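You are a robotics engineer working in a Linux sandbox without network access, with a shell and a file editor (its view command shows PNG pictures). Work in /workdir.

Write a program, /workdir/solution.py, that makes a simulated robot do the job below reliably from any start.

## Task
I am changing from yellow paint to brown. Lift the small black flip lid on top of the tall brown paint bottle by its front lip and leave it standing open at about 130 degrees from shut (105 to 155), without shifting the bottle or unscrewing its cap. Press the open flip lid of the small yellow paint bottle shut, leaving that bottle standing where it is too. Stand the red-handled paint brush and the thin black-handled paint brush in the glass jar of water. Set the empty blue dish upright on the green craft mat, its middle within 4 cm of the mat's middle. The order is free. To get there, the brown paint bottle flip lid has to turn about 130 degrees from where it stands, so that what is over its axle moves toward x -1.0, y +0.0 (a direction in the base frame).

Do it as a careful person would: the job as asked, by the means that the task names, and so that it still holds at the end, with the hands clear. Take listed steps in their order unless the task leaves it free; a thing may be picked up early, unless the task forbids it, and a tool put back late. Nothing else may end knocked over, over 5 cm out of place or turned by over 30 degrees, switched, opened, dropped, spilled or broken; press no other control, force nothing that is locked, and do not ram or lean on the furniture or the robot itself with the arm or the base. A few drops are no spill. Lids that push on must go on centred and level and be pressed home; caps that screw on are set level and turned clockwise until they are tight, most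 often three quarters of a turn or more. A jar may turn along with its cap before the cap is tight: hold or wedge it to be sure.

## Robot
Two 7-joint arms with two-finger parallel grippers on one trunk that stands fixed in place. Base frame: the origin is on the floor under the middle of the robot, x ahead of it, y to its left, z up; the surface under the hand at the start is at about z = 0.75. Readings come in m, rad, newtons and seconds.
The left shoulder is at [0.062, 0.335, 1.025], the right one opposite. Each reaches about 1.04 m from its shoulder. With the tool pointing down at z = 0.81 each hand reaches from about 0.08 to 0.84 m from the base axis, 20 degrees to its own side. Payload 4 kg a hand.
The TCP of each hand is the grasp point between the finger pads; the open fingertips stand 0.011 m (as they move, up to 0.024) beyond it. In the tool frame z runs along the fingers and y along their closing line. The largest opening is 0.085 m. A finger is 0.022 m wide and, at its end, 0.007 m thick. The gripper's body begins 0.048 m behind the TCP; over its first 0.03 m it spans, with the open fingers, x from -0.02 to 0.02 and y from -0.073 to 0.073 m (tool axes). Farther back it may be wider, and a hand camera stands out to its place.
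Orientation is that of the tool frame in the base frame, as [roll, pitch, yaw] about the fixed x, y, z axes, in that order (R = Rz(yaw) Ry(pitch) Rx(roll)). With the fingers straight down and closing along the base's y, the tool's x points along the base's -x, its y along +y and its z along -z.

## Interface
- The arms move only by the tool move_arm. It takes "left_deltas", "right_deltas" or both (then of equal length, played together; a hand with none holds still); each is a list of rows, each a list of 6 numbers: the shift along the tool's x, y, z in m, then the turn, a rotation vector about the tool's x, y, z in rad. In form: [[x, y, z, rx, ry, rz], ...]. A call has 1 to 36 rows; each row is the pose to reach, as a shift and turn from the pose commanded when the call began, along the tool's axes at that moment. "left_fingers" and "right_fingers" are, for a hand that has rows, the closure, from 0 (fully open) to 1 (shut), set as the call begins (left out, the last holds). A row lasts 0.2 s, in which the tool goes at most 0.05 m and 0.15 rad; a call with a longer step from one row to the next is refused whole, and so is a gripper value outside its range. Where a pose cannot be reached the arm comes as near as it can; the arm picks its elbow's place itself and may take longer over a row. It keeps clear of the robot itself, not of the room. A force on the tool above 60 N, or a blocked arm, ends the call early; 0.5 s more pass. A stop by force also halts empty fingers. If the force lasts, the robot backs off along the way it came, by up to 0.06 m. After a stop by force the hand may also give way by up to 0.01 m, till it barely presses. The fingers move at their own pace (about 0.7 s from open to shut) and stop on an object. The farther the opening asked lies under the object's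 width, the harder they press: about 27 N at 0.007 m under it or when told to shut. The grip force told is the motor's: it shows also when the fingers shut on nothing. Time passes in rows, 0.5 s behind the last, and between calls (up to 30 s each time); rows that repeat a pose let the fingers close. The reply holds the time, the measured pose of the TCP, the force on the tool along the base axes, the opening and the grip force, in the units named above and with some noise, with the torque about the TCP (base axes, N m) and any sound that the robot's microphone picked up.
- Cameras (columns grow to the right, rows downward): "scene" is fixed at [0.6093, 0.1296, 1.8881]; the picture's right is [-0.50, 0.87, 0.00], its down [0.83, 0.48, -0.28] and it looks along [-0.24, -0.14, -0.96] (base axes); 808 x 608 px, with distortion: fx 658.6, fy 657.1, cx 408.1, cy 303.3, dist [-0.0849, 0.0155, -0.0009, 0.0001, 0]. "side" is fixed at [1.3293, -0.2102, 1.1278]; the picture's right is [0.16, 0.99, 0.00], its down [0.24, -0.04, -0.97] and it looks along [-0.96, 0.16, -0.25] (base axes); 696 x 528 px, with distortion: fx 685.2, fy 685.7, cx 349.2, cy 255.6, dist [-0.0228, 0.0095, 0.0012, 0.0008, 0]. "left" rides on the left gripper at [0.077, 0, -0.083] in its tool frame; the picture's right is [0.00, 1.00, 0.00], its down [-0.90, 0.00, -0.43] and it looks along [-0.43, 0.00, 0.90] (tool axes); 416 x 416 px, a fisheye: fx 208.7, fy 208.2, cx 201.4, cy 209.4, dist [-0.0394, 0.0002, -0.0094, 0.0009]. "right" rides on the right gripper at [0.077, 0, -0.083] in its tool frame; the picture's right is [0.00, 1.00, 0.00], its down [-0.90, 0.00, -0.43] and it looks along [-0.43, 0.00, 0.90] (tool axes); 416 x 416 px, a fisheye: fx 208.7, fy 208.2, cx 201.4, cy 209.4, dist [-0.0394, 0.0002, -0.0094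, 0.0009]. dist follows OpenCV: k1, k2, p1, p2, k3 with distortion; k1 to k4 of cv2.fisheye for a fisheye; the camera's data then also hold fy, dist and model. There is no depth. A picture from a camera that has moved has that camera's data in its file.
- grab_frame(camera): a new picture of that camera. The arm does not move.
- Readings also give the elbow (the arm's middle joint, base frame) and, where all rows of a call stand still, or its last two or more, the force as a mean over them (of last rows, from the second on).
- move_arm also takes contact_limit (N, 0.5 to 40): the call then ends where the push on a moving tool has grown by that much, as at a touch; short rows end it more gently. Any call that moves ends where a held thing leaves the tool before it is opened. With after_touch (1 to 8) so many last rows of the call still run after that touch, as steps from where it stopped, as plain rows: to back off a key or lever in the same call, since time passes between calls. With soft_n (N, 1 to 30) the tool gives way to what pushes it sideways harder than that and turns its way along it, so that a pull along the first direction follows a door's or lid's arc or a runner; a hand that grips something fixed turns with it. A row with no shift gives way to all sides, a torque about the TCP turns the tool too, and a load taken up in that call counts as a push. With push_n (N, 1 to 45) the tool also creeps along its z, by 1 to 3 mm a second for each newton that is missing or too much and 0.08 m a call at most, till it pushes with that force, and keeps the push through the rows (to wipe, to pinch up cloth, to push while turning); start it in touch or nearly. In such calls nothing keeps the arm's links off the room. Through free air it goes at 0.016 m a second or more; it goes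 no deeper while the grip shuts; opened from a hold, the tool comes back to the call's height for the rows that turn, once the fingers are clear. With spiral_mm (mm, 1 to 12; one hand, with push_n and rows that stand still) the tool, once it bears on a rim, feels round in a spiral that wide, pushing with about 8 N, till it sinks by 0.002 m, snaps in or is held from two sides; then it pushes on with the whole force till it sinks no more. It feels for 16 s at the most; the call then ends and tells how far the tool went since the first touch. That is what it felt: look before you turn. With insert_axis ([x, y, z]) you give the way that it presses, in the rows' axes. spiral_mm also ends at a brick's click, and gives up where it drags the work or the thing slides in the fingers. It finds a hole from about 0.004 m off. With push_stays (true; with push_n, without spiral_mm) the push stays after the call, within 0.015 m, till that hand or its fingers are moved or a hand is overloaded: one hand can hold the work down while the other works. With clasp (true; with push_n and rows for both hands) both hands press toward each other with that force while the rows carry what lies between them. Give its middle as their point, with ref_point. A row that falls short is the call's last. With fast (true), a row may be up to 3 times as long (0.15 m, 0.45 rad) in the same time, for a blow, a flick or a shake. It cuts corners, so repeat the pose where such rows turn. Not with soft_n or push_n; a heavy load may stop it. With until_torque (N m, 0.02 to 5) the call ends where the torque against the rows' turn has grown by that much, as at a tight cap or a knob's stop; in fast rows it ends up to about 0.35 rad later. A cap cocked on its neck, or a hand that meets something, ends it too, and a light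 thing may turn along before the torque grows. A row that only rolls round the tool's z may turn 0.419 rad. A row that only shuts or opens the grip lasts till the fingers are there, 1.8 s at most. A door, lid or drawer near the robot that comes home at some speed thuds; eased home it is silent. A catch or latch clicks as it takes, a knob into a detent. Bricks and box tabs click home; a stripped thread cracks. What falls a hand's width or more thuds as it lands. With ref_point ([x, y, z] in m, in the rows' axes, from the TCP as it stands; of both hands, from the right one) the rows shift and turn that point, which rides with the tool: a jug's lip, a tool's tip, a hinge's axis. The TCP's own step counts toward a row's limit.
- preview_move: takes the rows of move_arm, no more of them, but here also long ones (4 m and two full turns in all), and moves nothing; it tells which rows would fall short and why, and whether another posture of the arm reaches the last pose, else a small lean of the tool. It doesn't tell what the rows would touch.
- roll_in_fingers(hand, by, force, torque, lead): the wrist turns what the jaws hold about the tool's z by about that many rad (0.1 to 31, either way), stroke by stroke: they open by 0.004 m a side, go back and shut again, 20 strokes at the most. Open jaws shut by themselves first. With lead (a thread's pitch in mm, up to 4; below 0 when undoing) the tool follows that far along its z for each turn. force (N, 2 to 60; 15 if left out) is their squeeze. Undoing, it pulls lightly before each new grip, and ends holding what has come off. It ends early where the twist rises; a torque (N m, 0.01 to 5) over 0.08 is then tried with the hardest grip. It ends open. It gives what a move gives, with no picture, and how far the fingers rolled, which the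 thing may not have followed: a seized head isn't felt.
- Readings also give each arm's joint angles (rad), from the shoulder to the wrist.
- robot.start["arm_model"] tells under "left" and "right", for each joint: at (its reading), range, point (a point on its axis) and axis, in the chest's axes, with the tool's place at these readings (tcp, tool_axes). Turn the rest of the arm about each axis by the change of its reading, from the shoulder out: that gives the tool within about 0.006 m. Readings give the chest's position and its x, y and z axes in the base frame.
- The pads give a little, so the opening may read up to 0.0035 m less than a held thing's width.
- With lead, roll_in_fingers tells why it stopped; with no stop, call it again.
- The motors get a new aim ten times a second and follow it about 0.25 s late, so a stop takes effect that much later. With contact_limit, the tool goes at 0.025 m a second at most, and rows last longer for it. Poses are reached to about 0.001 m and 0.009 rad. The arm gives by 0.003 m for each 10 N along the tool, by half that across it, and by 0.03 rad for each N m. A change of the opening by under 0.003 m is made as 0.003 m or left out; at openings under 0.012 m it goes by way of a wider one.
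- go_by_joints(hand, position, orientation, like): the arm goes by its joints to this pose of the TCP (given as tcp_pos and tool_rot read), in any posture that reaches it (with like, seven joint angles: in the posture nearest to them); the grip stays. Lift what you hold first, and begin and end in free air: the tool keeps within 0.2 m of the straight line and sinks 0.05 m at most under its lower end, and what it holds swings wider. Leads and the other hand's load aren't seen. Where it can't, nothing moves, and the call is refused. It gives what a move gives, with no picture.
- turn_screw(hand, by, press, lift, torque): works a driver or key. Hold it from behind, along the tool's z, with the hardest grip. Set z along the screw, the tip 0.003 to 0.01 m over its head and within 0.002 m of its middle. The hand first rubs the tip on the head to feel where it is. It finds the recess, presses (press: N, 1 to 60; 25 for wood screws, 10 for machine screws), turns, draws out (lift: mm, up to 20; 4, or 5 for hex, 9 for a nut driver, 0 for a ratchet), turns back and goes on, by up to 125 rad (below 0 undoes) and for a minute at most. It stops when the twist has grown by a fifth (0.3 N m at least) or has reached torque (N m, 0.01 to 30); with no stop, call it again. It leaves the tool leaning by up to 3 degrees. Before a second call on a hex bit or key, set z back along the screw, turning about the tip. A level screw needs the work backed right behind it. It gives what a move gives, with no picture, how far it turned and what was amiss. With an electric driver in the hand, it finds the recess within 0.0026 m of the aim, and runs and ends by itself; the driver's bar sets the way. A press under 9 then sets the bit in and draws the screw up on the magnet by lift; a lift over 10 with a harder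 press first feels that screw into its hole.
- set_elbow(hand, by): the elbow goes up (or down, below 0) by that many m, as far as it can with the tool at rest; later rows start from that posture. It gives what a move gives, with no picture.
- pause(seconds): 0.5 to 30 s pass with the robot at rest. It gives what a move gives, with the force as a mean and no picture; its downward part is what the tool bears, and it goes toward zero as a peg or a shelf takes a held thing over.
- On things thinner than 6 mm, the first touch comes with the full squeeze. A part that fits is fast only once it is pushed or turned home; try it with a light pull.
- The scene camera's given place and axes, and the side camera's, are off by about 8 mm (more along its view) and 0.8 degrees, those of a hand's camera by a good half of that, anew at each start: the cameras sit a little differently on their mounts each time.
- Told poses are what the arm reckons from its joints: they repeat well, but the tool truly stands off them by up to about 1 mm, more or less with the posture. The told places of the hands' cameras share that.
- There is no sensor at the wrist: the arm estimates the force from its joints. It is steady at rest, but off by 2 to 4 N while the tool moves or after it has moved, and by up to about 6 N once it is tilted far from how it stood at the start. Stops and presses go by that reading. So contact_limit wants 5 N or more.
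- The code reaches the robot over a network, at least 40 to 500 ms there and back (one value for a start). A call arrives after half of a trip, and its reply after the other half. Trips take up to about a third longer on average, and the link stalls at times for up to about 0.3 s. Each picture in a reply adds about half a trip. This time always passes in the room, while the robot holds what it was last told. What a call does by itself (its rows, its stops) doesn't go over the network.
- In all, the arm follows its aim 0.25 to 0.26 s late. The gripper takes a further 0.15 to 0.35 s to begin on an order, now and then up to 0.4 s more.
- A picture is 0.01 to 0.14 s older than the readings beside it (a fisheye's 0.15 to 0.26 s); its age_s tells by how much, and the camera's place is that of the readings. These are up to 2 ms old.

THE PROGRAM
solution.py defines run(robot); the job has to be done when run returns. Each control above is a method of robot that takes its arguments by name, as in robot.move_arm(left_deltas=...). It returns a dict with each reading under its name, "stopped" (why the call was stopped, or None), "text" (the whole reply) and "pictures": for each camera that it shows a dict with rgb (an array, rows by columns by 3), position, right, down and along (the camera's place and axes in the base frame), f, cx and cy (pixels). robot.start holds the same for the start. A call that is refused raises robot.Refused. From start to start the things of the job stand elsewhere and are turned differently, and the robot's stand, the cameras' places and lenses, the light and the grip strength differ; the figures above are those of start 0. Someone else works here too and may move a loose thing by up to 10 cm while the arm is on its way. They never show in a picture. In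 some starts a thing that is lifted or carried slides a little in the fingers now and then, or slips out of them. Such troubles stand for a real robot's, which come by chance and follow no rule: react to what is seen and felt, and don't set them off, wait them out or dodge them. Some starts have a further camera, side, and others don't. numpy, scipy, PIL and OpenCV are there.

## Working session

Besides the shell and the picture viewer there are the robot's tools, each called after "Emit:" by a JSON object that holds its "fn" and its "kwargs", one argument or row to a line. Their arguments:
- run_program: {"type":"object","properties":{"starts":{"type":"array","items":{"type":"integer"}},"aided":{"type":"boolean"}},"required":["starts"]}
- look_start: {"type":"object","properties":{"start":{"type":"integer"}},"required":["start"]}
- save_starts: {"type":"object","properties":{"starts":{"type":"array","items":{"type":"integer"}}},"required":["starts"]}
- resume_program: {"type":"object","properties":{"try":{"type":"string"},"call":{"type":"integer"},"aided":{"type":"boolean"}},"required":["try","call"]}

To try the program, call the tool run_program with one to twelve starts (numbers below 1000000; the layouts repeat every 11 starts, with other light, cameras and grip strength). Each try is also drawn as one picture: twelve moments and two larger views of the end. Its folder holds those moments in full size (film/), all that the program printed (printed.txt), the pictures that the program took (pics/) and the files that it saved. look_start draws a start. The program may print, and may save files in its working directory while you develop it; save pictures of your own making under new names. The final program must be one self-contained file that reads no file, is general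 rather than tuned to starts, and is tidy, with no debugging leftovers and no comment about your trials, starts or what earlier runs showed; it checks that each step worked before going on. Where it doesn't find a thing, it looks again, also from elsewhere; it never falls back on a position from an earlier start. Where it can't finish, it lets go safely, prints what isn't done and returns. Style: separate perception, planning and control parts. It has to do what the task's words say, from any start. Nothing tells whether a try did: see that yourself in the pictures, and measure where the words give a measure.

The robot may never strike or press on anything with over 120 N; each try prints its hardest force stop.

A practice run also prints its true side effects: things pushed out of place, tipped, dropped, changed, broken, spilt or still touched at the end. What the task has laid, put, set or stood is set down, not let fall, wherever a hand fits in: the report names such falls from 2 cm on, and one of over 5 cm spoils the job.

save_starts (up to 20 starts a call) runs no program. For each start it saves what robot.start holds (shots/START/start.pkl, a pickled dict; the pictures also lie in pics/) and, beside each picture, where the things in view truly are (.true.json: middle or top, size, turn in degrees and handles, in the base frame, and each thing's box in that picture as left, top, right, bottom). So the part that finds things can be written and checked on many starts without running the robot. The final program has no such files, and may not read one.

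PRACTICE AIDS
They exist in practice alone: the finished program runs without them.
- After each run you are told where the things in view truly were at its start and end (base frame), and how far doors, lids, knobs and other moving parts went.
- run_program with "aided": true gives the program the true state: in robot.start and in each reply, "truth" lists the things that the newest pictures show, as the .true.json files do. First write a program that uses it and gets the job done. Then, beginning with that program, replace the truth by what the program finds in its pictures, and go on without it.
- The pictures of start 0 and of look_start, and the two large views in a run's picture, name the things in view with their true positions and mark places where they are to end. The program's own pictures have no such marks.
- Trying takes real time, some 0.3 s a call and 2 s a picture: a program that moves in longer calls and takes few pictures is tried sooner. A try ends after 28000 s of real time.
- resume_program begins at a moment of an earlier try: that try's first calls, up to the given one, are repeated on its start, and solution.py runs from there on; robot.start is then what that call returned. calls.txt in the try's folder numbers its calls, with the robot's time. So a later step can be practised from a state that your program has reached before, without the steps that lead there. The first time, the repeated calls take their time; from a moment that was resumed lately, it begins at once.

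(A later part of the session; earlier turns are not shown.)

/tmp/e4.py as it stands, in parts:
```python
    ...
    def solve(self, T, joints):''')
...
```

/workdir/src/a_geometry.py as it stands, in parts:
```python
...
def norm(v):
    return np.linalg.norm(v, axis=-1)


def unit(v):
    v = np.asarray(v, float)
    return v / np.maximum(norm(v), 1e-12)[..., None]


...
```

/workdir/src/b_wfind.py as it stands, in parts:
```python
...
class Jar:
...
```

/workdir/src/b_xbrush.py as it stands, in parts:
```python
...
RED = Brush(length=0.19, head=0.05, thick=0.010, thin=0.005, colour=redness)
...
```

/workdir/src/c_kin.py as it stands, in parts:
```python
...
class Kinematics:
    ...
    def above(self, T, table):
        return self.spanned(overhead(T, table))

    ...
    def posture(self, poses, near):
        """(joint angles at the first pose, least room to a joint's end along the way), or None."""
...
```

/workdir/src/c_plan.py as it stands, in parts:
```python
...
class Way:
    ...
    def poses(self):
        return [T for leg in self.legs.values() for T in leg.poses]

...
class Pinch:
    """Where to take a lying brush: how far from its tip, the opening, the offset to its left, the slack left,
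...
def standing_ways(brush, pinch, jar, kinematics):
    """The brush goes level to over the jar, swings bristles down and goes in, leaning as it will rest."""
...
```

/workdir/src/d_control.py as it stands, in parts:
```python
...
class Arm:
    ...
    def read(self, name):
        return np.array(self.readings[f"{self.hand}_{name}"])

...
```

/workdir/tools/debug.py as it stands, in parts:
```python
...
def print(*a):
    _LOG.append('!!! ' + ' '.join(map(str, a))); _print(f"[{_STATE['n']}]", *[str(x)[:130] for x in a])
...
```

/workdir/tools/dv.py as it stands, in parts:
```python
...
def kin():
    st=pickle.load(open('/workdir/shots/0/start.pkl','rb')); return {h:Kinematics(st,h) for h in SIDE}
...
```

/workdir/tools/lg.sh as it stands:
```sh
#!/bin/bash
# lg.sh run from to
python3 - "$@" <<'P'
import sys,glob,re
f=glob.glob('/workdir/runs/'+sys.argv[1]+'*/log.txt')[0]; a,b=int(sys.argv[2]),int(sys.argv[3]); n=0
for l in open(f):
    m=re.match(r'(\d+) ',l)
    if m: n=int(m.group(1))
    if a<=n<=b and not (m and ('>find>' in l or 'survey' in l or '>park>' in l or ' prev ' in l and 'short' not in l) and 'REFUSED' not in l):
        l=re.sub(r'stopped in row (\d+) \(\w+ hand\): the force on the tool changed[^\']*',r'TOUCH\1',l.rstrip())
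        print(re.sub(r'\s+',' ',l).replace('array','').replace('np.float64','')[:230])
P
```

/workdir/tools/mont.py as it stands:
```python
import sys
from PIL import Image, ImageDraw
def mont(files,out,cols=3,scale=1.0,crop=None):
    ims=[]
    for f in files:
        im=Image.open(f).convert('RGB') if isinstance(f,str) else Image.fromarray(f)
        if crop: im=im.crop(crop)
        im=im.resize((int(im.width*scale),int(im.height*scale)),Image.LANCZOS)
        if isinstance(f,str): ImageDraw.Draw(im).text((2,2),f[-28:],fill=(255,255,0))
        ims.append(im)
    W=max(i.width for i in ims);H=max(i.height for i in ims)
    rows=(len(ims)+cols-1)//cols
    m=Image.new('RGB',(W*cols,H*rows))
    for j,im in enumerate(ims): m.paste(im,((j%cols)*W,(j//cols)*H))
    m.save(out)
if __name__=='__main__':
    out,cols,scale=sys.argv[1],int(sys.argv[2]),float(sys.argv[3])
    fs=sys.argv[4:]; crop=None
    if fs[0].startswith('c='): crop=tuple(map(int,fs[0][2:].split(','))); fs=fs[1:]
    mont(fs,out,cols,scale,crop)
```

```bash
cd /workdir; grep -n "class Jar" -A32 src/b_wfind.py; grep -n "def find_jar" -A45 src/b_wfind.py; grep -n "def redness\|def lack_of_red\|def lightness\|def blackness" -A5 src/*.py; tools/lg.sh 027_start141 205 260; tools/lg.sh 027_start141 395 425
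```

```text
171:class Jar:
172-    foot: np.ndarray
173-    radius, RIM, HEIGHT, FLOOR = 0.035, 0.030, 0.095, 0.007
174-
175-    @property
176-    def mouth(self):
177-        return self.foot + UP * self.HEIGHT
178-
179-    def solids(self):
180-        return [np.vstack([circle(self.foot, self.radius), circle(self.mouth, self.radius)])]
181-
182-
183-def find_jar(views, table, centre, reach):
184-    """The glass shows by its rim: a thin dark ring that the views agree on at the jar's height."""
185-    plan, total, count = Plan(centre, reach, 0.0015), 0, 0
186-    points = plan.points(table + Jar.HEIGHT - 0.001)
187-    cells = np.indices(plan.shape, np.float32)[::-1].transpose(1, 2, 0)
188-    for view in views:
189-        colours, seen = view.sample(points)
190-        shade, arcs = blur(darkness(colours), 0.6), 0
191-        for way in circle(np.zeros(3), 1 / plan.cell, 28)[:, :2].astype(np.float32):
192-            inner, rim, outer = (cv2.remap(shade, cells + way * (Jar.RIM + off), None, cv2.INTER_LINEAR)
193-                                 for off in (-0.004, 0, 0.004))
194-            arcs = arcs + np.tanh((rim - np.maximum(inner, outer)) / 0.1) / 28
195-        slant = apart(points, view.eye) / (view.eye[2] - points[..., 2])
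196-        weight = shrink(seen, Jar.RIM / plan.cell) * ramp(slant, 1.2, 0.5)
197-        total, count = total + np.maximum(arcs, 0) * weight, count + weight
198-    score = total / np.maximum(count, 0.6 * min(len(views), 3))
199-    spot, best = peak(score, plan, table)
200-    return Jar(spot) if best > 0.3 else None
201-
202-
203-@dataclass(frozen=True)
183:def find_jar(views, table, centre, reach):
184-    """The glass shows by its rim: a thin dark ring that the views agree on at the jar's height."""
185-    plan, total, count = Plan(centre, reach, 0.0015), 0, 0
186-    points = plan.points(table + Jar.HEIGHT - 0.001)
187-    cells = np.indices(plan.shape, np.float32)[::-1].transpose(1, 2, 0)
188-    for view in views:
189-        colours, seen = view.sample(points)
190-        shade, arcs = blur(darkness(colours), 0.6), 0
191-        for way in circle(np.zeros(3), 1 / plan.cell, 28)[:, :2].astype(np.float32):
192-            inner, rim, outer = (cv2.remap(shade, cells + way * (Jar.RIM + off), None, cv2.INTER_LINEAR)
193-                                 for off in (-0.004, 0, 0.004))
194-            arcs = arcs + np.tanh((rim - np.maximum(inner, outer)) / 0.1) / 28
195-        slant = apart(points, view.eye) / (view.eye[2] - points[..., 2])
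196-        weight = shrink(seen, Jar.RIM / plan.cell) * ramp(slant, 1.2, 0.5)
197-        total, count = total + np.maximum(arcs, 0) * weight, count + weight
198-    score = total / np.maximum(count, 0.6 * min(len(views), 3))
199-    spot, best = peak(score, plan, table)
200-    return Jar(spot) if best > 0.3 else None
201-
202-
203-@dataclass(frozen=True)
204-class Mat:
205-    foot: np.ndarray
206-    SIZE, HEIGHT = (0.216, 0.166), 0.002
207-
208-    def solids(self):
209-        return []
210-
211-
212-def find_mat(views, table, centre, reach):
213-    """Fits the mat's rectangle to the green, so that a covered part doesn't move its middle."""
214-    plan = Plan(centre, reach, 0.003)
215-    green = greenness(fused(views, plan.points(table + 0.002), 0.4)[0]).astype(np.float32)
216-    offsets, best = Plan((0, 0), 0.15, plan.cell).points(0.0), (None, 0.0)
217-    for angle in rad(np.arange(0, 180, 3)):
218-        inside = (np.abs(offsets @ turn([0, 0, angle]))[..., :2] < np.divide(Mat.SIZE, 2)).all(-1)
219-        score = cv2.filter2D(green, -1, inside / inside.sum(), borderType=cv2.BORDER_CONSTANT)
220-        best = max(best, peak(score, plan, table), key=lambda found: found[1])
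221-    return Mat(best[0]) if best[1] > 0.4 else None
222-
223-
224-@dataclass(frozen=True)
225-class Bottle:
226-    """A paint bottle; front is the bearing of its shut lid's lip, and swing how far the lid stands open."""
227-    radius: float
228-    shoulder: float
src/b_wfind.py:5:def blackness(colours):
src/b_wfind.py-6-    warmth = log_ratio(colours, 0, 2)
src/b_wfind.py-7-    return ramp(colours @ LUMA + 90 * np.clip(warmth, 0, 1), 125, 75) * ramp(np.abs(warmth), 0.75, 0.35)
src/b_wfind.py-8-
src/b_wfind.py-9-
src/b_wfind.py-10-def yellowness(colours):
--
src/b_wfind.py:31:def lightness(colours):
src/b_wfind.py-32-    return np.log(colours @ LUMA + 10)
src/b_wfind.py-33-
src/b_wfind.py-34-
src/b_wfind.py-35-def darkness(colours):
src/b_wfind.py-36-    return -lightness(colours)
--
src/b_wfind.py:39:def redness(colours):
src/b_wfind.py-40-    return log_ratio(colours, 0, 1)
src/b_wfind.py-41-
src/b_wfind.py-42-
src/b_wfind.py:43:def lack_of_red(colours):
src/b_wfind.py-44-    return -np.log(colours[..., 0] + 10) - redness(colours)
src/b_wfind.py-45-
src/b_wfind.py-46-
src/b_wfind.py-47-def agreed(views, points, likeness):
src/b_wfind.py-48-    """The mean likeness that the nearer views give each point."""
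205 t372 r move open_brown>move [0.6169 0.1502 0.9361] F[ 1.6 0.2 -1.8] w0.0851
206 t373 l move open_brown>bear>lean [0.5838 0.1558 0.8622] F[-8.2 2.7 21.8] w0.0517
207 t374 r move open_brown>move [0.6108 0.1496 0.9364] F[ 6.5 1.4 -1.9] w0.0851
208 t375 r move open_brown>pry>lean [0.6105 0.1493 0.9365] F[ 7. 1.7 -4.3] w0.0851
209 t376 r move open_brown>pry>lean [0.6106 0.1493 0.9367] F[ 6.1 1.8 -7.2] w0.0851
210 t377 r move open_brown>pry>lean [0.6104 0.1486 0.9369] F[ 6.5 2. -11.1] w0.0851
211 t377 r move open_brown>pry>lean [0.6102 0.1484 0.937 ] F[ 6.3 1.9 -13.7] w0.0855
212 t378 r move open_brown>pry>lean [0.6098 0.1476 0.9372] F[ 6.4 1.9 -16.9] w0.0855
213 t379 r move open_brown>pry>lean [0.6096 0.1476 0.9373] F[ 6.9 1.8 -17.5] w0.0855
214 t380 r move open_brown>pry>lean [0.6097 0.1472 0.9373] F[ 7.3 1.6 -17.3] w0.0855
215 t380 r move open_brown>pry>lean [0.6098 0.1472 0.9373] F[ 7.2 1.5 -18. ] w0.0855
216 t381 r move open_brown>pry>lean [0.6099 0.1472 0.9373] F[ 7.5 1.7 -17.8] w0.0855
217 t382 r move open_brown>pry>lean [0.6096 0.147 0.9375] F[ 8.1 3. -18.5] w0.0855
218 t383 r move open_brown>pry>lean [0.6098 0.1469 0.9372] F[ 2.6 1.3 -2.6] w0.0851 ['stops so far: 1', 'stopped in row 1 (right hand): the arm was blocked; the commanded pose is now the measured one']
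219 t385 r move open_brown>lean [0.6343 0.1473 0.9367] F[ 1.2 1.9 -1.8] w0.0851 ['stops so far: 1']
220 t386 r move open_brown>steadied>withdraw>move [0.6354 0.0971 0.9385] F[-0.2 0.6 -2.8] w0.0851 ['stops so far: 1']
221 t388 r move open_brown>steadied>withdraw>rise>move [0.635 0.0967 1.0659] F[ 1.1 1.1 -3.8] w0.0851 ['stops so far: 1']
222 t388 l move open_brown>steadied>bear>lean [0.5824 0.1522 0.8624] F[-5.5 0.7 9.6] w0.0517 ['stops so far: 1']
!!! Trying to open the brown bottle's lid: the hand was stopped
223 t390 l move withdraw>withdraw>put_back>feel [0.5836 0.1524 0.862 ] F[-3.9 0.6 7.8] w0.0517 ['stops so far: 1', "TOUCH3's line, as far along as th"]
224 t391 l move withdraw>withdraw>put_back>release>grip [0.5822 0.1516 0.8604] F[-4.4 0.6 4. ] w0.0707 ['stops so far: 1']
225 t392 l move withdraw>withdraw>move [0.5644 0.1976 0.8702] F[-4.9 -0.2 2.7] w0.0707 ['stops so far: 1']
226 t394 l move withdraw>withdraw>rise>move [0.5641 0.1977 1.0288] F[-5. 1.5 4.5] w0.0707 ['stops so far: 1']
 # find brown bottle {'foot': ([0.586 , 0.1455, 0.7502]), 'front': 0.0, 'swing': 0.0} (0s)
 # lid_swing brown bottle 0 front -1 [0.5853 0.1475 0.7507] (1s)
 # plan right cost 0.000 z0 [ 0.01 1. -0. ] end [0.595 0.045 0.989] z [ 0.01 1. -0. ] (0s)
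 # plan left cost 0.000 z0 [ 0.32 -0.92 -0.21] end [0.584 0.152 0.863] z [ 0.32 -0.92 -0.21] (0s)
242 t425 l move open_brown>steadied>begin>grip [0.6302 0.1734 0.9632] F[-0.8 0.5 1. ] w0.0699 ['stops so far: 1']
243 t426 l move open_brown>steadied>begin>travel>rise>move [0.6299 0.1733 1.0006] F[ 0.6 0.6 -0.1] w0.0699 ['stops so far: 1']
244 t435 l go_b open_brown>steadied>begin>travel>swing [0.5577 0.226 1.0281] F[-4. 0.1 2.8] w0.0699 ['stops so far: 1']
246 t437 l move open_brown>steadied>begin>travel>move [0.5579 0.2259 0.8795] F[-5.6 0.3 4.4] w0.0699 ['stops so far: 1']
247 t443 r go_b open_brown>steadied>begin>travel>swing [0.621 0.0855 1.0665] F[ 1.9 1.9 -2.7] w0.0851 ['stops so far: 1']
249 t444 r move open_brown>steadied>begin>travel>move [0.621 0.0853 0.9356] F[ 2.6 2.8 -2. ] w0.0851 ['stops so far: 1']
254 t450 l move open_brown>steadied>move [0.5837 0.152 0.8628] F[-4.2 0.8 2.5] w0.0699 ['stops so far: 1']
255 t452 l move open_brown>steadied>take>grip [0.5837 0.1522 0.8628] F[-5. 1.2 2.9] w0.0517 ['stops so far: 1']
256 t456 r move open_brown>move [0.6152 0.1458 0.9372] F[ 2.3 0.4 -1.8] w0.0851 ['stops so far: 1']
257 t457 l move open_brown>bear>lean [0.5836 0.1521 0.8627] F[-8.1 3.9 22.1] w0.0517 ['stops so far: 1']
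258 t458 r move open_brown>move [0.6099 0.1443 0.9371] F[ 8.5 3.1 -0.8] w0.0851 ['stops so far: 1']
259 t459 r move open_brown>pry>lean [0.6099 0.1445 0.9372] F[ 8.1 3.1 -3.2] w0.0851 ['stops so far: 1']
260 t460 r move open_brown>pry>lean [0.61 0.1441 0.9379] F[ 8.3 2.9 -5.8] w0.0851 ['stops so far: 1']
 # find black brush {'tip': ([ 0.7291, -0.1146, 0.7542]), 'axis': ([ 0.0925, -0.9957, 0. ])} (3s)
 # best_pinch 0.124 open 0.0150 off -0.0003 slack 0.0090 (0s)
 # plan right cost 0.011 z0 [ 0. 0. -1.] end [ 0.438 -0.237 0.898] z [ 0.74 -0.62 -0.26] (15s)
399 t694 r move stand_brush>take_brush>begin>travel>rise>move [ 0.7065 -0.2045 1.0007] F[0.4 0.4 0.2] w0.0847 ['stops so far: 1']
400 t697 r go_b stand_brush>take_brush>begin>travel>swing [ 0.7105 -0.2419 1.0006] F[-0.8 1.4 1. ] w0.0847 ['stops so far: 1']
402 t698 r move stand_brush>take_brush>begin>travel>move [ 0.7405 -0.2379 0.8558] F[-1.1 -1.5 0.2] w0.0847 ['stops so far: 1']
 # best_pinch 0.124 open 0.0148 off -0.0004 slack 0.0085 (0s)
405 t701 r move stand_brush>take_brush>grip [ 0.7405 -0.238 0.855 ] F[-0.6 -0.3 -0.4] w0.0148 ['stops so far: 1']
406 t703 r move stand_brush>take_brush>move [ 0.7407 -0.2364 0.7987] F[1. 1.2 1.6] w0.0148 ['stops so far: 1']
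407 t706 r move stand_brush>take_brush>touch_down>feel [ 0.7408 -0.2377 0.7743] F[-1.5 1.9 1.2] w0.0148 ['stops so far: 1', "TOUCH16's line, as far along as "]
408 t708 r move stand_brush>take_brush>take>grip [ 0.7408 -0.2377 0.7743] F[-1.3 1.7 0.3] w0.0065 ['stops so far: 1']
409 t712 r move stand_brush>carry>move [ 0.5343 -0.3338 0.9977] F[ 0.7 1.9 -1.4] w0.0065 ['stops so far: 1']
412 t717 r move stand_brush>carry>move [ 0.4937 -0.2828 1.0398] F[-1.9 2.5 -2.7] w0.0065 ['stops so far: 1']
413 t721 r move stand_brush>move [ 0.4928 -0.2839 0.9883] F[ 0.8 1.2 -0.1] w0.0065 ['stops so far: 1', "TOUCH17's line, as far along as "]
!!! Trying to stand the black brush in the jar: the hand was stopped: TOUCH17's line, as far along as the tool got
414 t726 r move withdraw>withdraw>put_back>move [ 0.7307 -0.2399 0.9685] F[-0.2 0.5 -0.2] w0.0065 ['stops so far: 1']
415 t728 r move withdraw>withdraw>put_back>move [ 0.7405 -0.2385 0.7945] F[-3. -0.2 2.8] w0.0065 ['stops so far: 1']
416 t732 r move withdraw>withdraw>put_back>feel [ 0.7408 -0.2379 0.7743] F[-4.6 -0.3 7.7] w0.0065 ['stops so far: 1']
417 t734 r move withdraw>withdraw>put_back>release>grip [ 0.7406 -0.2379 0.7744] F[-2.5 0.5 2.7] w0.0148 ['stops so far: 1']
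418 t735 r move withdraw>withdraw>move [ 0.7411 -0.2378 0.8206] F[-2.3 0.5 -1.9] w0.0148 ['stops so far: 1']
419 t737 r move withdraw>withdraw>rise>move [ 0.7107 -0.2413 1.0022] F[-1.9 -0.3 -2.2] w0.0148 ['stops so far: 1']
```

```bash
cd /workdir; cp -r src /tmp/src_027; grep -h "fall short" runs/02[467]*/log.txt | sed 's/.*\[.right hand/right/; s/.*\[.left hand/left/' | cut -c1-200; cat > /tmp/a.py <<'E'
exec(open('/workdir/tools/dv.py').read())
K=kin(); k=K['right']; print(k.low,k.high)
br=replace(RED,tip=np.array([0.5582,-0.1914,0.7548]),axis=unit([0.0161,-1,0])); jar=Jar(np.array([0.4255,-0.3345,0.7508]))
p=Pinch(0.14,0.0176,0,0.009,1)
for w in standing_ways(br,p,jar,K):
    if w.cost>0.0125: break
    z=w.poses[-1][:3,2]
    if min(norm(z-np.array(t)) for t in ([-0.01,0.93,-0.37],[0.45,0.81,-0.37],[-0.22,-0.9,-0.37]))<0.03:
        r=k.posture([k.above(w.poses[0],0.75)]+w.poses,np.zeros(7)); print(w.cost,z,w.pinch.side,r)
        if r:
            q=r[0]
            for name,leg in w.legs.items():
                for T in leg.poses:
                    q=k.solve(T,q); 
                print('   ',name,q)
E
python3 /tmp/a.py; tools/lg.sh 027_start141 260 275
```

```text
right would fall short: row 20, 21, 22, 23, 24, 25, 30, 31, 32, 33, 34, 35 (row 20: joint 6, 7 at its end (1 is at the shoulder); short by 0.003 ']
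right would fall short: row 20, 21, 22, 23, 24, 25, 26, 27, 28, 29, 30, 31, 32, 33 (row 20: joint 6, 7 at its end (1 is at the shoulder); short b']
right would fall short: row 21, 22, 23, 24, 25, 26, 27, 28, 29, 30 (row 21: joint 6, 7 at its end (1 is at the shoulder); short by 0.001 m and 0.']
right would fall short: row 21, 22, 23, 24, 25, 26, 27, 28, 29, 30 (row 21: joint 6, 7 at its end (1 is at the shoulder); short by 0.001 m and 0.']
right would fall short: row 20, 21, 22, 23, 24, 25, 26, 27, 28, 29, 30, 31, 32, 33 (row 20: joint 6, 7 at its end (1 is at the shoulder); short b']
right would fall short: row 21, 22, 23, 24, 25, 26, 27, 28, 29, 30 (row 21: joint 6, 7 at its end (1 is at the shoulder); short by 0.001 m and 0.']
right would fall short: row 21, 22, 29, 30, 31, 32 (row 21: joint 6, 7 at its end (1 is at the shoulder); short by 0.001 m and 0.262 rad; another']
right would fall short: row 21, 23, 24, 25, 26, 27, 28, 29, 30 (row 21: joint 6, 7 at its end (1 is at the shoulder); short by 0.001 m and 0.052 ']
[-3.0543 -2.1991 -3.0543  0.0349 -3.0543 -2.042  -3.0543] [3.0543 2.1991 3.0543 2.5307 3.0543 2.042  3.0543]
0.00043633231299858234 [-0.2255 -0.8993 -0.3746] 1 (array([-0.0067,  0.4894,  0.    ,  1.3572, -0.0016,  1.2968,  1.5928]), np.float64(0.2802595611670007))
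    approach [-0.0058  0.7805  0.      1.6553 -0.0001  0.7057  1.5923]
    lift [-0.0058  0.5501  0.      1.4941 -0.0001  1.0972  1.5923]
    carry [-0.2289  0.2152  0.      1.9212 -0.0001  1.0051  1.5536]
    swing [0.5114 0.6861 0.     1.664  0.7561 1.7618 0.5545]
    lower [0.5388 0.926  0.     1.655  0.7158 1.602  0.3857]
    leave [0.6112 0.9406 0.     1.4934 0.6635 1.7426 0.4465]
0.002436332312998582 [-0.2255 -0.8993 -0.3746] 1 (array([-0.0067,  0.4894,  0.    ,  1.3572, -0.0016,  1.2968,  1.5928]), np.float64(0.2771394526364146))
    approach [-0.0058  0.7805  0.      1.6553 -0.0001  0.7057  1.5923]
    lift [-0.0058  0.5501  0.      1.4941 -0.0001  1.0972  1.5923]
    carry [-0.2289  0.2152  0.      1.9212 -0.0001  1.0051  1.5536]
    swing [0.5003 0.696  0.     1.6422 0.7666 1.7649 0.5687]
    lower [0.5252 0.9317 0.     1.6379 0.7277 1.6057 0.3987]
    leave [0.598  0.9467 0.     1.4771 0.6757 1.7452 0.4597]
0.002436332312998582 [-0.2255 -0.8993 -0.3746] 1 (array([-0.0067,  0.4894,  0.    ,  1.3572, -0.0016,  1.2968,  1.5928]), np.float64(0.283283425809413))
    approach [-0.0058  0.7805  0.      1.6553 -0.0001  0.7057  1.5923]
    lift [-0.0058  0.5501  0.      1.4941 -0.0001  1.0972  1.5923]
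    carry [-0.2289  0.2152  0.      1.9212 -0.0001  1.0051  1.5536]
    swing [0.5227 0.6763 0.     1.6854 0.7454 1.7588 0.5405]
    lower [0.5477 0.9174 0.     1.6811 0.7078 1.5917 0.3707]
    leave [0.6203 0.9305 0.     1.5202 0.654  1.7329 0.4314]
0.003102998979665249 [-0.2255 -0.8993 -0.3746] 1 (array([-0.0067,  0.4894,  0.    ,  1.3572, -0.0016,  1.2968,  1.5928]), np.float64(0.20708305679276662))
    approach [-0.0058  0.7805  0.      1.6553 -0.0001  0.7057  1.5923]
    lift [-0.0058  0.5117  0.      1.4209 -0.0001  1.2089  1.5923]
    carry [-0.2289  0.1674  0.      1.8378 -0.0001  1.1363  1.5536]
    swing [0.5114 0.6226 0.     1.6262 0.7724 1.835  0.6264]
    lower [0.5388 0.926  0.     1.655  0.7158 1.602  0.3857]
    leave [0.6112 0.9406 0.     1.4934 0.6635 1.7426 0.4465]
0.0036863323129985824 [-0.2255 -0.8993 -0.3746] 1 (array([-0.0067,  0.4894,  0.    ,  1.3572, -0.0016,  1.2968,  1.5928]), np.float64(0.27513917212622707))
    approach [-0.0058  0.7805  0.      1.6553 -0.0001  0.7057  1.5923]
    lift [-0.0058  0.5501  0.      1.4941 -0.0001  1.0972  1.5923]
    carry [-0.2289  0.2152  0.      1.9212 -0.0001  1.0051  1.5536]
    swing [0.4935 0.7023 0.     1.6283 0.773  1.7669 0.5776]
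    lower [0.5136 0.9334 0.     1.6331 0.7376 1.6038 0.4055]
    leave [0.5871 0.948  0.     1.4737 0.6851 1.7423 0.4667]
0.0036863323129985824 [-0.2255 -0.8993 -0.3746] 1 (array([-0.0067,  0.4894,  0.    ,  1.3572, -0.0016,  1.2968,  1.5928]), np.float64(0.28512572913850787))
    approach [-0.0058  0.7805  0.      1.6553 -0.0001  0.7057  1.5923]
    lift [-0.0058  0.5501  0.      1.4941 -0.0001  1.0972  1.5923]
    carry [-0.2289  0.2152  0.      1.9212 -0.0001  1.0051  1.5536]
    swing [0.53   0.6703 0.     1.6985 0.7386 1.7569 0.5317]
    lower [0.5501 0.9102 0.     1.7033 0.7055 1.5811 0.36  ]
    leave [0.6233 0.9218 0.     1.5437 0.65   1.7223 0.4207]
0.004363323129985824 [ 0.4506  0.8103 -0.3746] 1 None
0.005102998979665249 [-0.2255 -0.8993 -0.3746] 1 (array([-0.0067,  0.4894,  0.    ,  1.3572, -0.0016,  1.2968,  1.5928]), np.float64(0.20538947004389674))
    approach [-0.0058  0.7805  0.      1.6553 -0.0001  0.7057  1.5923]
    lift [-0.0058  0.5117  0.      1.4209 -0.0001  1.2089  1.5923]
    carry [-0.2289  0.1674  0.      1.8378 -0.0001  1.1363  1.5536]
    swing [0.5003 0.6334 0.     1.6045 0.783  1.8367 0.6407]
    lower [0.5252 0.9317 0.     1.6379 0.7277 1.6057 0.3987]
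    leave [0.598  0.9467 0.     1.4771 0.6757 1.7452 0.4597]
0.005102998979665249 [-0.2255 -0.8993 -0.3746] 1 (array([-0.0067,  0.4894,  0.    ,  1.3572, -0.0016,  1.2968,  1.5928]), np.float64(0.2086448393072995))
    approach [-0.0058  0.7805  0.      1.6553 -0.0001  0.7057  1.5923]
    lift [-0.0058  0.5117  0.      1.4209 -0.0001  1.2089  1.5923]
    carry [-0.2289  0.1674  0.      1.8378 -0.0001  1.1363  1.5536]
    swing [0.5228 0.6119 0.     1.6475 0.7615 1.8334 0.6122]
    lower [0.5477 0.9174 0.     1.6811 0.7078 1.5917 0.3707]
    leave [0.6203 0.9305 0.     1.5202 0.654  1.7329 0.4314]
0.005235987755982988 [-0.0149  0.9271 -0.3746] 1 (array([-0.0067,  0.4894,  0.    ,  1.3572, -0.0016,  1.2968,  1.5928]), np.float64(0.3991283134720949))
    approach [-0.0058  0.7805  0.      1.6553 -0.0001  0.7057  1.5923]
    lift [-0.0058  0.5501  0.      1.4941 -0.0001  1.0972  1.5923]
    carry [ 0.1927  0.2488  0.      1.8755 -0.0003  1.0173 -1.7476]
    swing [-0.6122  0.6204  0.      1.8094 -0.8514  1.643  -0.5585]
    lower [-0.6454  0.8772  0.      1.8107 -0.8252  1.4835 -0.3545]
    leave [-0.7338  0.8737  0.      1.6783 -0.7468  1.6106 -0.4195]
0.005235987755982988 [-0.0149  0.9271 -0.3746] 1 None
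0.005769665646331915 [-0.2255 -0.8993 -0.3746] 1 (array([-0.0067,  0.4894,  0.    ,  1.3572, -0.0016,  1.2968,  1.5928]), np.float64(0.13231058052211053))
    approach [-0.0058  0.7805  0.      1.6553 -0.0001  0.7057  1.5923]
    lift [-0.0058  0.4826  0.      1.3361 -0.0001  1.3228  1.5923]
    carry [-0.2289  0.1322  0.      1.744  -0.0001  1.2653  1.5536]
    swing [0.5114 0.5668 0.     1.5765 0.7956 1.9097 0.7044]
    lower [0.5388 0.926  0.     1.655  0.7158 1.602  0.3857]
    leave [0.6112 0.9406 0.     1.4934 0.6635 1.7426 0.4465]
0.006108652381980154 [ 0.4506  0.8103 -0.3746] 1 (array([-0.0067,  0.4894,  0.    ,  1.3572, -0.0016,  1.2968,  1.5928]), np.float64(0.2915171944855959))
    approach [-0.0058  0.7805  0.      1.6553 -0.0001  0.7057  1.5923]
    lift [-0.0058  0.5501  0.      1.4941 -0.0001  1.0972  1.5923]
    carry [ 0.1511  0.3255  0.      1.7649 -0.0002  1.0511 -2.2296]
    swing [-0.7549  0.442   0.      2.1998 -1.1726  1.3485 -0.4952]
    lower [-0.8087  0.7824  0.      2.2344 -1.2249  1.2267 -0.1266]
    leave [-0.9584  0.7286  0.      2.1689 -1.0468  1.3017 -0.2276]
0.0063529989796652486 [-0.2255 -0.8993 -0.3746] 1 (array([-0.0067,  0.4894,  0.    ,  1.3572, -0.0016,  1.2968,  1.5928]), np.float64(0.20426279161704097))
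    approach [-0.0058  0.7805  0.      1.6553 -0.0001  0.7057  1.5923]
    lift [-0.0058  0.5117  0.      1.4209 -0.0001  1.2089  1.5923]
    carry [-0.2289  0.1674  0.      1.8378 -0.0001  1.1363  1.5536]
    swing [0.4935 0.6403 0.     1.5906 0.7896 1.8378 0.6498]
    lower [0.5136 0.9334 0.     1.6331 0.7376 1.6038 0.4055]
    leave [0.5871 0.948  0.     1.4737 0.6851 1.7423 0.4667]
0.0063529989796652486 [-0.2255 -0.8993 -0.3746] 1 (array([-0.0067,  0.4894,  0.    ,  1.3572, -0.0016,  1.2968,  1.5928]), np.float64(0.2095552295854486))
    approach [-0.0058  0.7805  0.      1.6553 -0.0001  0.7057  1.5923]
    lift [-0.0058  0.5117  0.      1.4209 -0.0001  1.2089  1.5923]
    carry [-0.2289  0.1674  0.      1.8378 -0.0001  1.1363  1.5536]
    swing [0.53   0.6053 0.     1.6606 0.7546 1.8325 0.6034]
    lower [0.5501 0.9102 0.     1.7033 0.7055 1.5811 0.36  ]
    leave [0.6233 0.9218 0.     1.5437 0.65   1.7223 0.4207]
0.006363323129985824 [ 0.4506  0.8103 -0.3746] 1 None
0.006363323129985824 [ 0.4506  0.8103 -0.3746] 1 None
0.007029989796652491 [ 0.4506  0.8103 -0.3746] 1 None
0.007235987755982988 [-0.0149  0.9271 -0.3746] 1 (array([-0.0067,  0.4894,  0.    ,  1.3572, -0.0016,  1.2968,  1.5928]), np.float64(0.40207894429132796))
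    approach [-0.0058  0.7805  0.      1.6553 -0.0001  0.7057  1.5923]
    lift [-0.0058  0.5501  0.      1.4941 -0.0001  1.0972  1.5923]
    carry [ 0.1927  0.2488  0.      1.8755 -0.0003  1.0173 -1.7476]
    swing [-0.6228  0.61    0.      1.8319 -0.8423  1.64   -0.5446]
    lower [-0.6532  0.8694  0.      1.8371 -0.8196  1.4733 -0.3385]
    leave [-0.7422  0.8644  0.      1.7049 -0.7392  1.601  -0.4044]
0.007235987755982988 [-0.0149  0.9271 -0.3746] 1 (array([-0.0067,  0.4894,  0.    ,  1.3572, -0.0016,  1.2968,  1.5928]), np.float64(0.3960913091205309))
    approach [-0.0058  0.7805  0.      1.6553 -0.0001  0.7057  1.5923]
    lift [-0.0058  0.5501  0.      1.4941 -0.0001  1.0972  1.5923]
    carry [ 0.1927  0.2488  0.      1.8755 -0.0003  1.0173 -1.7476]
    swing [-0.6018  0.6309  0.      1.7864 -0.8602  1.646  -0.5725]
    lower [-0.6319  0.883   0.      1.7917 -0.8361  1.4881 -0.3684]
    leave [-0.7203  0.88    0.      1.6604 -0.7585  1.6139 -0.4329]
0.007235987755982988 [-0.0149  0.9271 -0.3746] 1 None
0.007235987755982988 [-0.0149  0.9271 -0.3746] 1 None
0.007613323129985824 [ 0.4506  0.8103 -0.3746] 1 None
0.007613323129985824 [ 0.4506  0.8103 -0.3746] 1 None
0.007769665646331915 [-0.2255 -0.8993 -0.3746] 1 (array([-0.0067,  0.4894,  0.    ,  1.3572, -0.0016,  1.2968,  1.5928]), np.float64(0.13202165465646387))
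    approach [-0.0058  0.7805  0.      1.6553 -0.0001  0.7057  1.5923]
    lift [-0.0058  0.4826  0.      1.3361 -0.0001  1.3228  1.5923]
    carry [-0.2289  0.1322  0.      1.744  -0.0001  1.2653  1.5536]
    swing [0.5003 0.5785 0.     1.5547 0.8064 1.91   0.719 ]
    lower [0.5252 0.9317 0.     1.6379 0.7277 1.6057 0.3987]
    leave [0.598  0.9467 0.     1.4771 0.6757 1.7452 0.4597]
0.007769665646331915 [-0.2255 -0.8993 -0.3746] 1 (array([-0.0067,  0.4894,  0.    ,  1.3572, -0.0016,  1.2968,  1.5928]), np.float64(0.13243282708292403))
    approach [-0.0058  0.7805  0.      1.6553 -0.0001  0.7057  1.5923]
    lift [-0.0058  0.4826  0.      1.3361 -0.0001  1.3228  1.5923]
    carry [-0.2289  0.1322  0.      1.744  -0.0001  1.2653  1.5536]
    swing [0.5228 0.5553 0.     1.5977 0.7846 1.9096 0.6899]
    lower [0.5477 0.9174 0.     1.6811 0.7078 1.5917 0.3707]
    leave [0.6203 0.9305 0.     1.5202 0.654  1.7329 0.4314]
0.007902654422649655 [-0.0149  0.9271 -0.3746] 1 (array([-0.0067,  0.4894,  0.    ,  1.3572, -0.0016,  1.2968,  1.5928]), np.float64(0.3278392996262398))
    approach [-0.0058  0.7805  0.      1.6553 -0.0001  0.7057  1.5923]
    lift [-0.0058  0.5117  0.      1.4209 -0.0001  1.2089  1.5923]
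    carry [ 0.1927  0.2025  0.      1.7932 -0.0002  1.1458 -1.7476]
    swing [-0.6121  0.5503  0.      1.7707 -0.8605  1.7141 -0.6414]
    lower [-0.6454  0.8772  0.      1.8107 -0.8252  1.4835 -0.3545]
    leave [-0.7338  0.8737  0.      1.6783 -0.7468  1.6106 -0.4195]
0.007902654422649655 [-0.0149  0.9271 -0.3746] 1 None
0.008108652381980153 [ 0.4506  0.8103 -0.3746] 1 (array([-0.0067,  0.4894,  0.    ,  1.3572, -0.0016,  1.2968,  1.5928]), np.float64(0.266068562941268))
    approach [-0.0058  0.7805  0.      1.6553 -0.0001  0.7057  1.5923]
    lift [-0.0058  0.5501  0.      1.4941 -0.0001  1.0972  1.5923]
    carry [ 0.1511  0.3255  0.      1.7649 -0.0002  1.0511 -2.2296]
    swing [-0.7612  0.431   0.      2.2237 -1.1701  1.3461 -0.4815]
    lower [-0.8108  0.7795  0.      2.2607 -1.2308  1.219  -0.103 ]
    leave [-0.9639  0.7232  0.      2.1948 -1.0467  1.2925 -0.2085]
0.008108652381980153 [ 0.4506  0.8103 -0.3746] 1 (array([-0.0067,  0.4894,  0.    ,  1.3572, -0.0016,  1.2968,  1.5928]), np.float64(0.3155901031589794))
    approach [-0.0058  0.7805  0.      1.6553 -0.0001  0.7057  1.5923]
    lift [-0.0058  0.5501  0.      1.4941 -0.0001  1.0972  1.5923]
    carry [ 0.1511  0.3255  0.      1.7649 -0.0002  1.0511 -2.2296]
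    swing [-0.7489  0.4531  0.      2.1757 -1.1749  1.3509 -0.5089]
    lower [-0.7969  0.7853  0.      2.2113 -1.2296  1.2319 -0.1473]
    leave [-0.9445  0.7332  0.      2.1477 -1.056   1.3068 -0.2443]
0.008485987755982988 [-0.0149  0.9271 -0.3746] 1 (array([-0.0067,  0.4894,  0.    ,  1.3572, -0.0016,  1.2968,  1.5928]), np.float64(0.40388030366372063))
    approach [-0.0058  0.7805  0.      1.6553 -0.0001  0.7057  1.5923]
    lift [-0.0058  0.5501  0.      1.4941 -0.0001  1.0972  1.5923]
    carry [ 0.1927  0.2488  0.      1.8755 -0.0003  1.0173 -1.7476]
    swing [-0.6296  0.6037  0.      1.8458 -0.8365  1.6382 -0.536 ]
    lower [-0.6542  0.8633  0.      1.8584 -0.8199  1.4633 -0.3271]
    leave [-0.7443  0.8568  0.      1.727  -0.7372  1.591  -0.3938]
0.008485987755982988 [-0.0149  0.9271 -0.3746] 1 (array([-0.0067,  0.4894,  0.    ,  1.3572, -0.0016,  1.2968,  1.5928]), np.float64(0.3941481856819511))
    approach [-0.0058  0.7805  0.      1.6553 -0.0001  0.7057  1.5923]
    lift [-0.0058  0.5501  0.      1.4941 -0.0001  1.0972  1.5923]
    carry [ 0.1927  0.2488  0.      1.8755 -0.0003  1.0173 -1.7476]
    swing [-0.5955  0.6375  0.      1.7719 -0.8656  1.6479 -0.5813]
    lower [-0.6197  0.8852  0.      1.7844 -0.8463  1.4873 -0.3759]
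    leave [-0.7087  0.882   0.      1.6548 -0.7684  1.612  -0.4402]
0.008485987755982988 [-0.0149  0.9271 -0.3746] 1 None
0.008485987755982988 [-0.0149  0.9271 -0.3746] 1 None
0.008775319048646821 [ 0.4506  0.8103 -0.3746] 1 (array([-0.0067,  0.4894,  0.    ,  1.3572, -0.0016,  1.2968,  1.5928]), np.float64(0.2915172573276674))
    approach [-0.0058  0.7805  0.      1.6553 -0.0001  0.7057  1.5923]
    lift [-0.0058  0.5117  0.      1.4209 -0.0001  1.2089  1.5923]
    carry [ 0.1511  0.283   0.      1.6845 -0.0002  1.1741 -2.2297]
    swing [-0.7539  0.3452  0.      2.1538 -1.1474  1.4054 -0.6302]
    lower [-0.8087  0.7824  0.      2.2344 -1.2249  1.2267 -0.1266]
    leave [-0.9584  0.7286  0.      2.1689 -1.0468  1.3017 -0.2276]
0.009019665646331915 [-0.2255 -0.8993 -0.3746] 1 (array([-0.0067,  0.4894,  0.    ,  1.3572, -0.0016,  1.2968,  1.5928]), np.float64(0.1317552158846651))
    approach [-0.0058  0.7805  0.      1.6553 -0.0001  0.7057  1.5923]
    lift [-0.0058  0.4826  0.      1.3361 -0.0001  1.3228  1.5923]
    carry [-0.2289  0.1322  0.      1.744  -0.0001  1.2653  1.5536]
    swing [0.4935 0.5859 0.     1.5409 0.813  1.9103 0.7281]
    lower [0.5136 0.9334 0.     1.6331 0.7376 1.6038 0.4055]
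    leave [0.5871 0.948  0.     1.4737 0.6851 1.7423 0.4667]
0.009019665646331915 [-0.2255 -0.8993 -0.3746] 1 (array([-0.0067,  0.4894,  0.    ,  1.3572, -0.0016,  1.2968,  1.5928]), np.float64(0.13242578825439955))
    approach [-0.0058  0.7805  0.      1.6553 -0.0001  0.7057  1.5923]
    lift [-0.0058  0.4826  0.      1.3361 -0.0001  1.3228  1.5923]
    carry [-0.2289  0.1322  0.      1.744  -0.0001  1.2653  1.5536]
    swing [0.53   0.5483 0.     1.6108 0.7776 1.9096 0.681 ]
    lower [0.5501 0.9102 0.     1.7033 0.7055 1.5811 0.36  ]
    leave [0.6233 0.9218 0.     1.5437 0.65   1.7223 0.4207]
0.009029989796652491 [ 0.4506  0.8103 -0.3746] 1 None
0.009029989796652491 [ 0.4506  0.8103 -0.3746] 1 None
0.009358652381980154 [ 0.4506  0.8103 -0.3746] 1 (array([-0.0067,  0.4894,  0.    ,  1.3572, -0.0016,  1.2968,  1.5928]), np.float64(0.2492284696342555))
    approach [-0.0058  0.7805  0.      1.6553 -0.0001  0.7057  1.5923]
    lift [-0.0058  0.5501  0.      1.4941 -0.0001  1.0972  1.5923]
    carry [ 0.1511  0.3255  0.      1.7649 -0.0002  1.0511 -2.2296]
    swing [-0.7653  0.4241  0.      2.2386 -1.1683  1.3447 -0.473 ]
    lower [-0.8055  0.7779  0.      2.2792 -1.2419  1.213  -0.0862]
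    leave [-0.9615  0.7194  0.      2.2142 -1.0529  1.2843 -0.1947]
0.009358652381980154 [ 0.4506  0.8103 -0.3746] 1 (array([-0.0067,  0.4894,  0.    ,  1.3572, -0.0016,  1.2968,  1.5928]), np.float64(0.3297982380417226))
    approach [-0.0058  0.7805  0.      1.6553 -0.0001  0.7057  1.5923]
    lift [-0.0058  0.5501  0.      1.4941 -0.0001  1.0972  1.5923]
    carry [ 0.1511  0.3255  0.      1.7649 -0.0002  1.0511 -2.2296]
    swing [-0.7453  0.46    0.      2.1605 -1.1761  1.3525 -0.5175]
    lower [-0.7835  0.7871  0.      2.1988 -1.239   1.2336 -0.1588]
    leave [-0.9303  0.7355  0.      2.1374 -1.0673  1.3075 -0.2534]
0.009696656463319157 [ 0.4506  0.8103 -0.3746] 1 None
0.009902654422649655 [-0.0149  0.9271 -0.3746] 1 (array([-0.0067,  0.4894,  0.    ,  1.3572, -0.0016,  1.2968,  1.5928]), np.float64(0.3291478980234117))
    approach [-0.0058  0.7805  0.      1.6553 -0.0001  0.7057  1.5923]
    lift [-0.0058  0.5117  0.      1.4209 -0.0001  1.2089  1.5923]
    carry [ 0.1927  0.2025  0.      1.7932 -0.0002  1.1458 -1.7476]
    swing [-0.6227  0.5389  0.      1.793  -0.8513  1.7128 -0.628 ]
    lower [-0.6532  0.8694  0.      1.8371 -0.8196  1.4733 -0.3385]
    leave [-0.7422  0.8644  0.      1.7049 -0.7392  1.601  -0.4044]
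0.009902654422649655 [-0.0149  0.9271 -0.3746] 1 (array([-0.0067,  0.4894,  0.    ,  1.3572, -0.0016,  1.2968,  1.5928]), np.float64(0.32638754560198335))
    approach [-0.0058  0.7805  0.      1.6553 -0.0001  0.7057  1.5923]
    lift [-0.0058  0.5117  0.      1.4209 -0.0001  1.2089  1.5923]
    carry [ 0.1927  0.2025  0.      1.7932 -0.0002  1.1458 -1.7476]
    swing [-0.6018  0.5619  0.      1.7479 -0.8695  1.7156 -0.6549]
    lower [-0.6319  0.883   0.      1.7917 -0.8361  1.4881 -0.3684]
    leave [-0.7203  0.88    0.      1.6604 -0.7585  1.6139 -0.4329]
0.009902654422649655 [-0.0149  0.9271 -0.3746] 1 None
0.009902654422649655 [-0.0149  0.9271 -0.3746] 1 None
0.01027998979665249 [ 0.4506  0.8103 -0.3746] 1 None
0.01027998979665249 [ 0.4506  0.8103 -0.3746] 1 None
0.010569321089316321 [-0.0149  0.9271 -0.3746] 1 (array([-0.0067,  0.4894,  0.    ,  1.3572, -0.0016,  1.2968,  1.5928]), np.float64(0.2552892925175172))
    approach [-0.0058  0.7805  0.      1.6553 -0.0001  0.7057  1.5923]
    lift [-0.0058  0.4826  0.      1.3361 -0.0001  1.3228  1.5923]
    carry [ 0.1927  0.1684  0.      1.7002 -0.0002  1.2729 -1.7476]
    swing [-0.6121  0.4887  0.      1.7201 -0.8761  1.7867 -0.7283]
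    lower [-0.6454  0.8772  0.      1.8107 -0.8252  1.4835 -0.3545]
    leave [-0.7338  0.8737  0.      1.6783 -0.7468  1.6106 -0.4195]
0.010569321089316321 [-0.0149  0.9271 -0.3746] 1 None
0.01077531904864682 [ 0.4506  0.8103 -0.3746] 1 (array([-0.0067,  0.4894,  0.    ,  1.3572, -0.0016,  1.2968,  1.5928]), np.float64(0.26606862872630366))
    approach [-0.0058  0.7805  0.      1.6553 -0.0001  0.7057  1.5923]
    lift [-0.0058  0.5117  0.      1.4209 -0.0001  1.2089  1.5923]
    carry [ 0.1511  0.283   0.      1.6845 -0.0002  1.1741 -2.2297]
    swing [-0.7599  0.332   0.      2.1769 -1.1443  1.4046 -0.6195]
    lower [-0.8108  0.7795  0.      2.2607 -1.2308  1.219  -0.103 ]
    leave [-0.9639  0.7232  0.      2.1948 -1.0467  1.2925 -0.2085]
0.01077531904864682 [ 0.4506  0.8103 -0.3746] 1 (array([-0.0067,  0.4894,  0.    ,  1.3572, -0.0016,  1.2968,  1.5928]), np.float64(0.31559016217361924))
    approach [-0.0058  0.7805  0.      1.6553 -0.0001  0.7057  1.5923]
    lift [-0.0058  0.5117  0.      1.4209 -0.0001  1.2089  1.5923]
    carry [ 0.1511  0.283   0.      1.6845 -0.0002  1.1741 -2.2297]
    swing [-0.7481  0.3585  0.      2.1304 -1.1502  1.4064 -0.641 ]
    lower [-0.7969  0.7853  0.      2.2113 -1.2296  1.2319 -0.1473]
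    leave [-0.9445  0.7332  0.      2.1477 -1.056   1.3068 -0.2443]
0.011152654422649655 [-0.0149  0.9271 -0.3746] 1 (array([-0.0067,  0.4894,  0.    ,  1.3572, -0.0016,  1.2968,  1.5928]), np.float64(0.3298933742969943))
    approach [-0.0058  0.7805  0.      1.6553 -0.0001  0.7057  1.5923]
    lift [-0.0058  0.5117  0.      1.4209 -0.0001  1.2089  1.5923]
    carry [ 0.1927  0.2025  0.      1.7932 -0.0002  1.1458 -1.7476]
    swing [-0.6294  0.5318  0.      1.8068 -0.8455  1.712  -0.6196]
    lower [-0.6542  0.8633  0.      1.8584 -0.8199  1.4633 -0.3271]
    leave [-0.7443  0.8568  0.      1.727  -0.7372  1.591  -0.3938]
0.011152654422649655 [-0.0149  0.9271 -0.3746] 1 (array([-0.0067,  0.4894,  0.    ,  1.3572, -0.0016,  1.2968,  1.5928]), np.float64(0.3254071467318389))
    approach [-0.0058  0.7805  0.      1.6553 -0.0001  0.7057  1.5923]
    lift [-0.0058  0.5117  0.      1.4209 -0.0001  1.2089  1.5923]
    carry [ 0.1927  0.2025  0.      1.7932 -0.0002  1.1458 -1.7476]
    swing [-0.5955  0.5693  0.      1.7335 -0.8749  1.7166 -0.6634]
    lower [-0.6197  0.8852  0.      1.7844 -0.8463  1.4873 -0.3759]
    leave [-0.7087  0.882   0.      1.6548 -0.7684  1.612  -0.4402]
0.011152654422649655 [-0.0149  0.9271 -0.3746] 1 None
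0.011152654422649655 [-0.0149  0.9271 -0.3746] 1 None
0.011441985715313487 [ 0.4506  0.8103 -0.3746] 1 (array([-0.0067,  0.4894,  0.    ,  1.3572, -0.0016,  1.2968,  1.5928]), np.float64(0.29151720969078765))
    approach [-0.0058  0.7805  0.      1.6553 -0.0001  0.7057  1.5923]
    lift [-0.0058  0.4826  0.      1.3361 -0.0001  1.3228  1.5923]
    carry [ 0.1511  0.2516  0.      1.5927 -0.0002  1.2972 -2.2297]
    swing [-0.7539  0.2609  0.      2.0953 -1.1297  1.4654 -0.761 ]
    lower [-0.8087  0.7824  0.      2.2344 -1.2249  1.2267 -0.1266]
    leave [-0.9584  0.7286  0.      2.1689 -1.0468  1.3017 -0.2276]
0.011696656463319157 [ 0.4506  0.8103 -0.3746] 1 None
0.011696656463319157 [ 0.4506  0.8103 -0.3746] 1 None
0.01202531904864682 [ 0.4506  0.8103 -0.3746] 1 (array([-0.0067,  0.4894,  0.    ,  1.3572, -0.0016,  1.2968,  1.5928]), np.float64(0.24922853657036192))
    approach [-0.0058  0.7805  0.      1.6553 -0.0001  0.7057  1.5923]
    lift [-0.0058  0.5117  0.      1.4209 -0.0001  1.2089  1.5923]
    carry [ 0.1511  0.283   0.      1.6845 -0.0002  1.1741 -2.2297]
    swing [-0.7639  0.3237  0.      2.1913 -1.1422  1.4042 -0.613 ]
    lower [-0.8055  0.7779  0.      2.2792 -1.2419  1.213  -0.0862]
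    leave [-0.9615  0.7194  0.      2.2142 -1.0529  1.2843 -0.1947]
0.01202531904864682 [ 0.4506  0.8103 -0.3746] 1 (array([-0.0067,  0.4894,  0.    ,  1.3572, -0.0016,  1.2968,  1.5928]), np.float64(0.32979829415673434))
    approach [-0.0058  0.7805  0.      1.6553 -0.0001  0.7057  1.5923]
    lift [-0.0058  0.5117  0.      1.4209 -0.0001  1.2089  1.5923]
    carry [ 0.1511  0.283   0.      1.6845 -0.0002  1.1741 -2.2297]
    swing [-0.7447  0.3668  0.      2.1157 -1.1518  1.4071 -0.6479]
    lower [-0.7835  0.7871  0.      2.1988 -1.239   1.2336 -0.1588]
    leave [-0.9303  0.7355  0.      2.1374 -1.0673  1.3075 -0.2534]
0.012436332312998583 [-0.2255 -0.8993 -0.3746] -1 (array([-0.0048,  0.4894,  0.    ,  1.3571,  0.001 ,  1.2965, -1.5498]), np.float64(0.2802751397812988))
    approach [-0.0056  0.7806  0.      1.6551 -0.0001  0.7058 -1.5495]
    lift [-0.0056  0.5502  0.      1.4939 -0.0001  1.0973 -1.5495]
    carry [ 0.1787  0.2873  0.      1.8201 -0.0003  1.0339 -1.9955]
    swing [ 0.5114  0.6861  0.      1.6642  0.7559  1.7617 -2.5873]
    lower [ 0.5388  0.9263  0.      1.6547  0.7158  1.6019 -2.7559]
    leave [ 0.6111  0.9409  0.      1.4931  0.6635  1.7425 -2.6951]
260 t460 r move open_brown>pry>lean [0.61 0.1441 0.9379] F[ 8.3 2.9 -5.8] w0.0851 ['stops so far: 1']
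261 t461 r move open_brown>pry>lean [0.61 0.1435 0.9427] F[ 6.8 1.5 -5.7] w0.0851 ['stops so far: 1']
262 t461 r move open_brown>pry>lean [0.6099 0.1432 0.9434] F[ 6.7 2.1 -8. ] w0.0851 ['stops so far: 1']
263 t462 r move open_brown>pry>lean [0.6082 0.1441 0.9523] F[ 6.5 1.5 -1.4] w0.0851 ['stops so far: 1']
264 t466 r move open_brown>move [0.5891 0.1459 0.9641] F[ 2.3 1.5 -2.7] w0.0851 ['stops so far: 1']
265 t469 r move open_brown>move [0.5686 0.1461 0.9639] F[ 2.9 1. -2.8] w0.0851 ['stops so far: 1']
266 t473 r move open_brown>move [0.5952 0.0443 0.9892] F[ 2.1 -0.2 -4.4] w0.0851 ['stops so far: 1']
267 t474 r move open_brown>steadied>withdraw>move [ 0.5947 -0.0048 0.9894] F[ 0.9 2.6 -2.8] w0.0851 ['stops so far: 1']
268 t475 r move open_brown>steadied>withdraw>rise>move [ 0.5948 -0.0046 1.0668] F[ 1.9 0.4 -4.5] w0.0851 ['stops so far: 1']
269 t476 l move open_brown>steadied>bear>lean [0.5841 0.1511 0.8626] F[-4.9 0.5 8.9] w0.0517 ['stops so far: 1']
270 t478 l move open_brown>steadied>release>grip [0.5841 0.1512 0.8626] F[-4.3 1. 3. ] w0.0699 ['stops so far: 1']
271 t479 l move withdraw>withdraw>move [0.5669 0.1982 0.869 ] F[-5. 0.2 2.9] w0.0699 ['stops so far: 1']
272 t480 l move withdraw>withdraw>rise>move [0.568 0.1979 1.0295] F[-5.2 0.9 3.1] w0.0699 ['stops so far: 1']
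```

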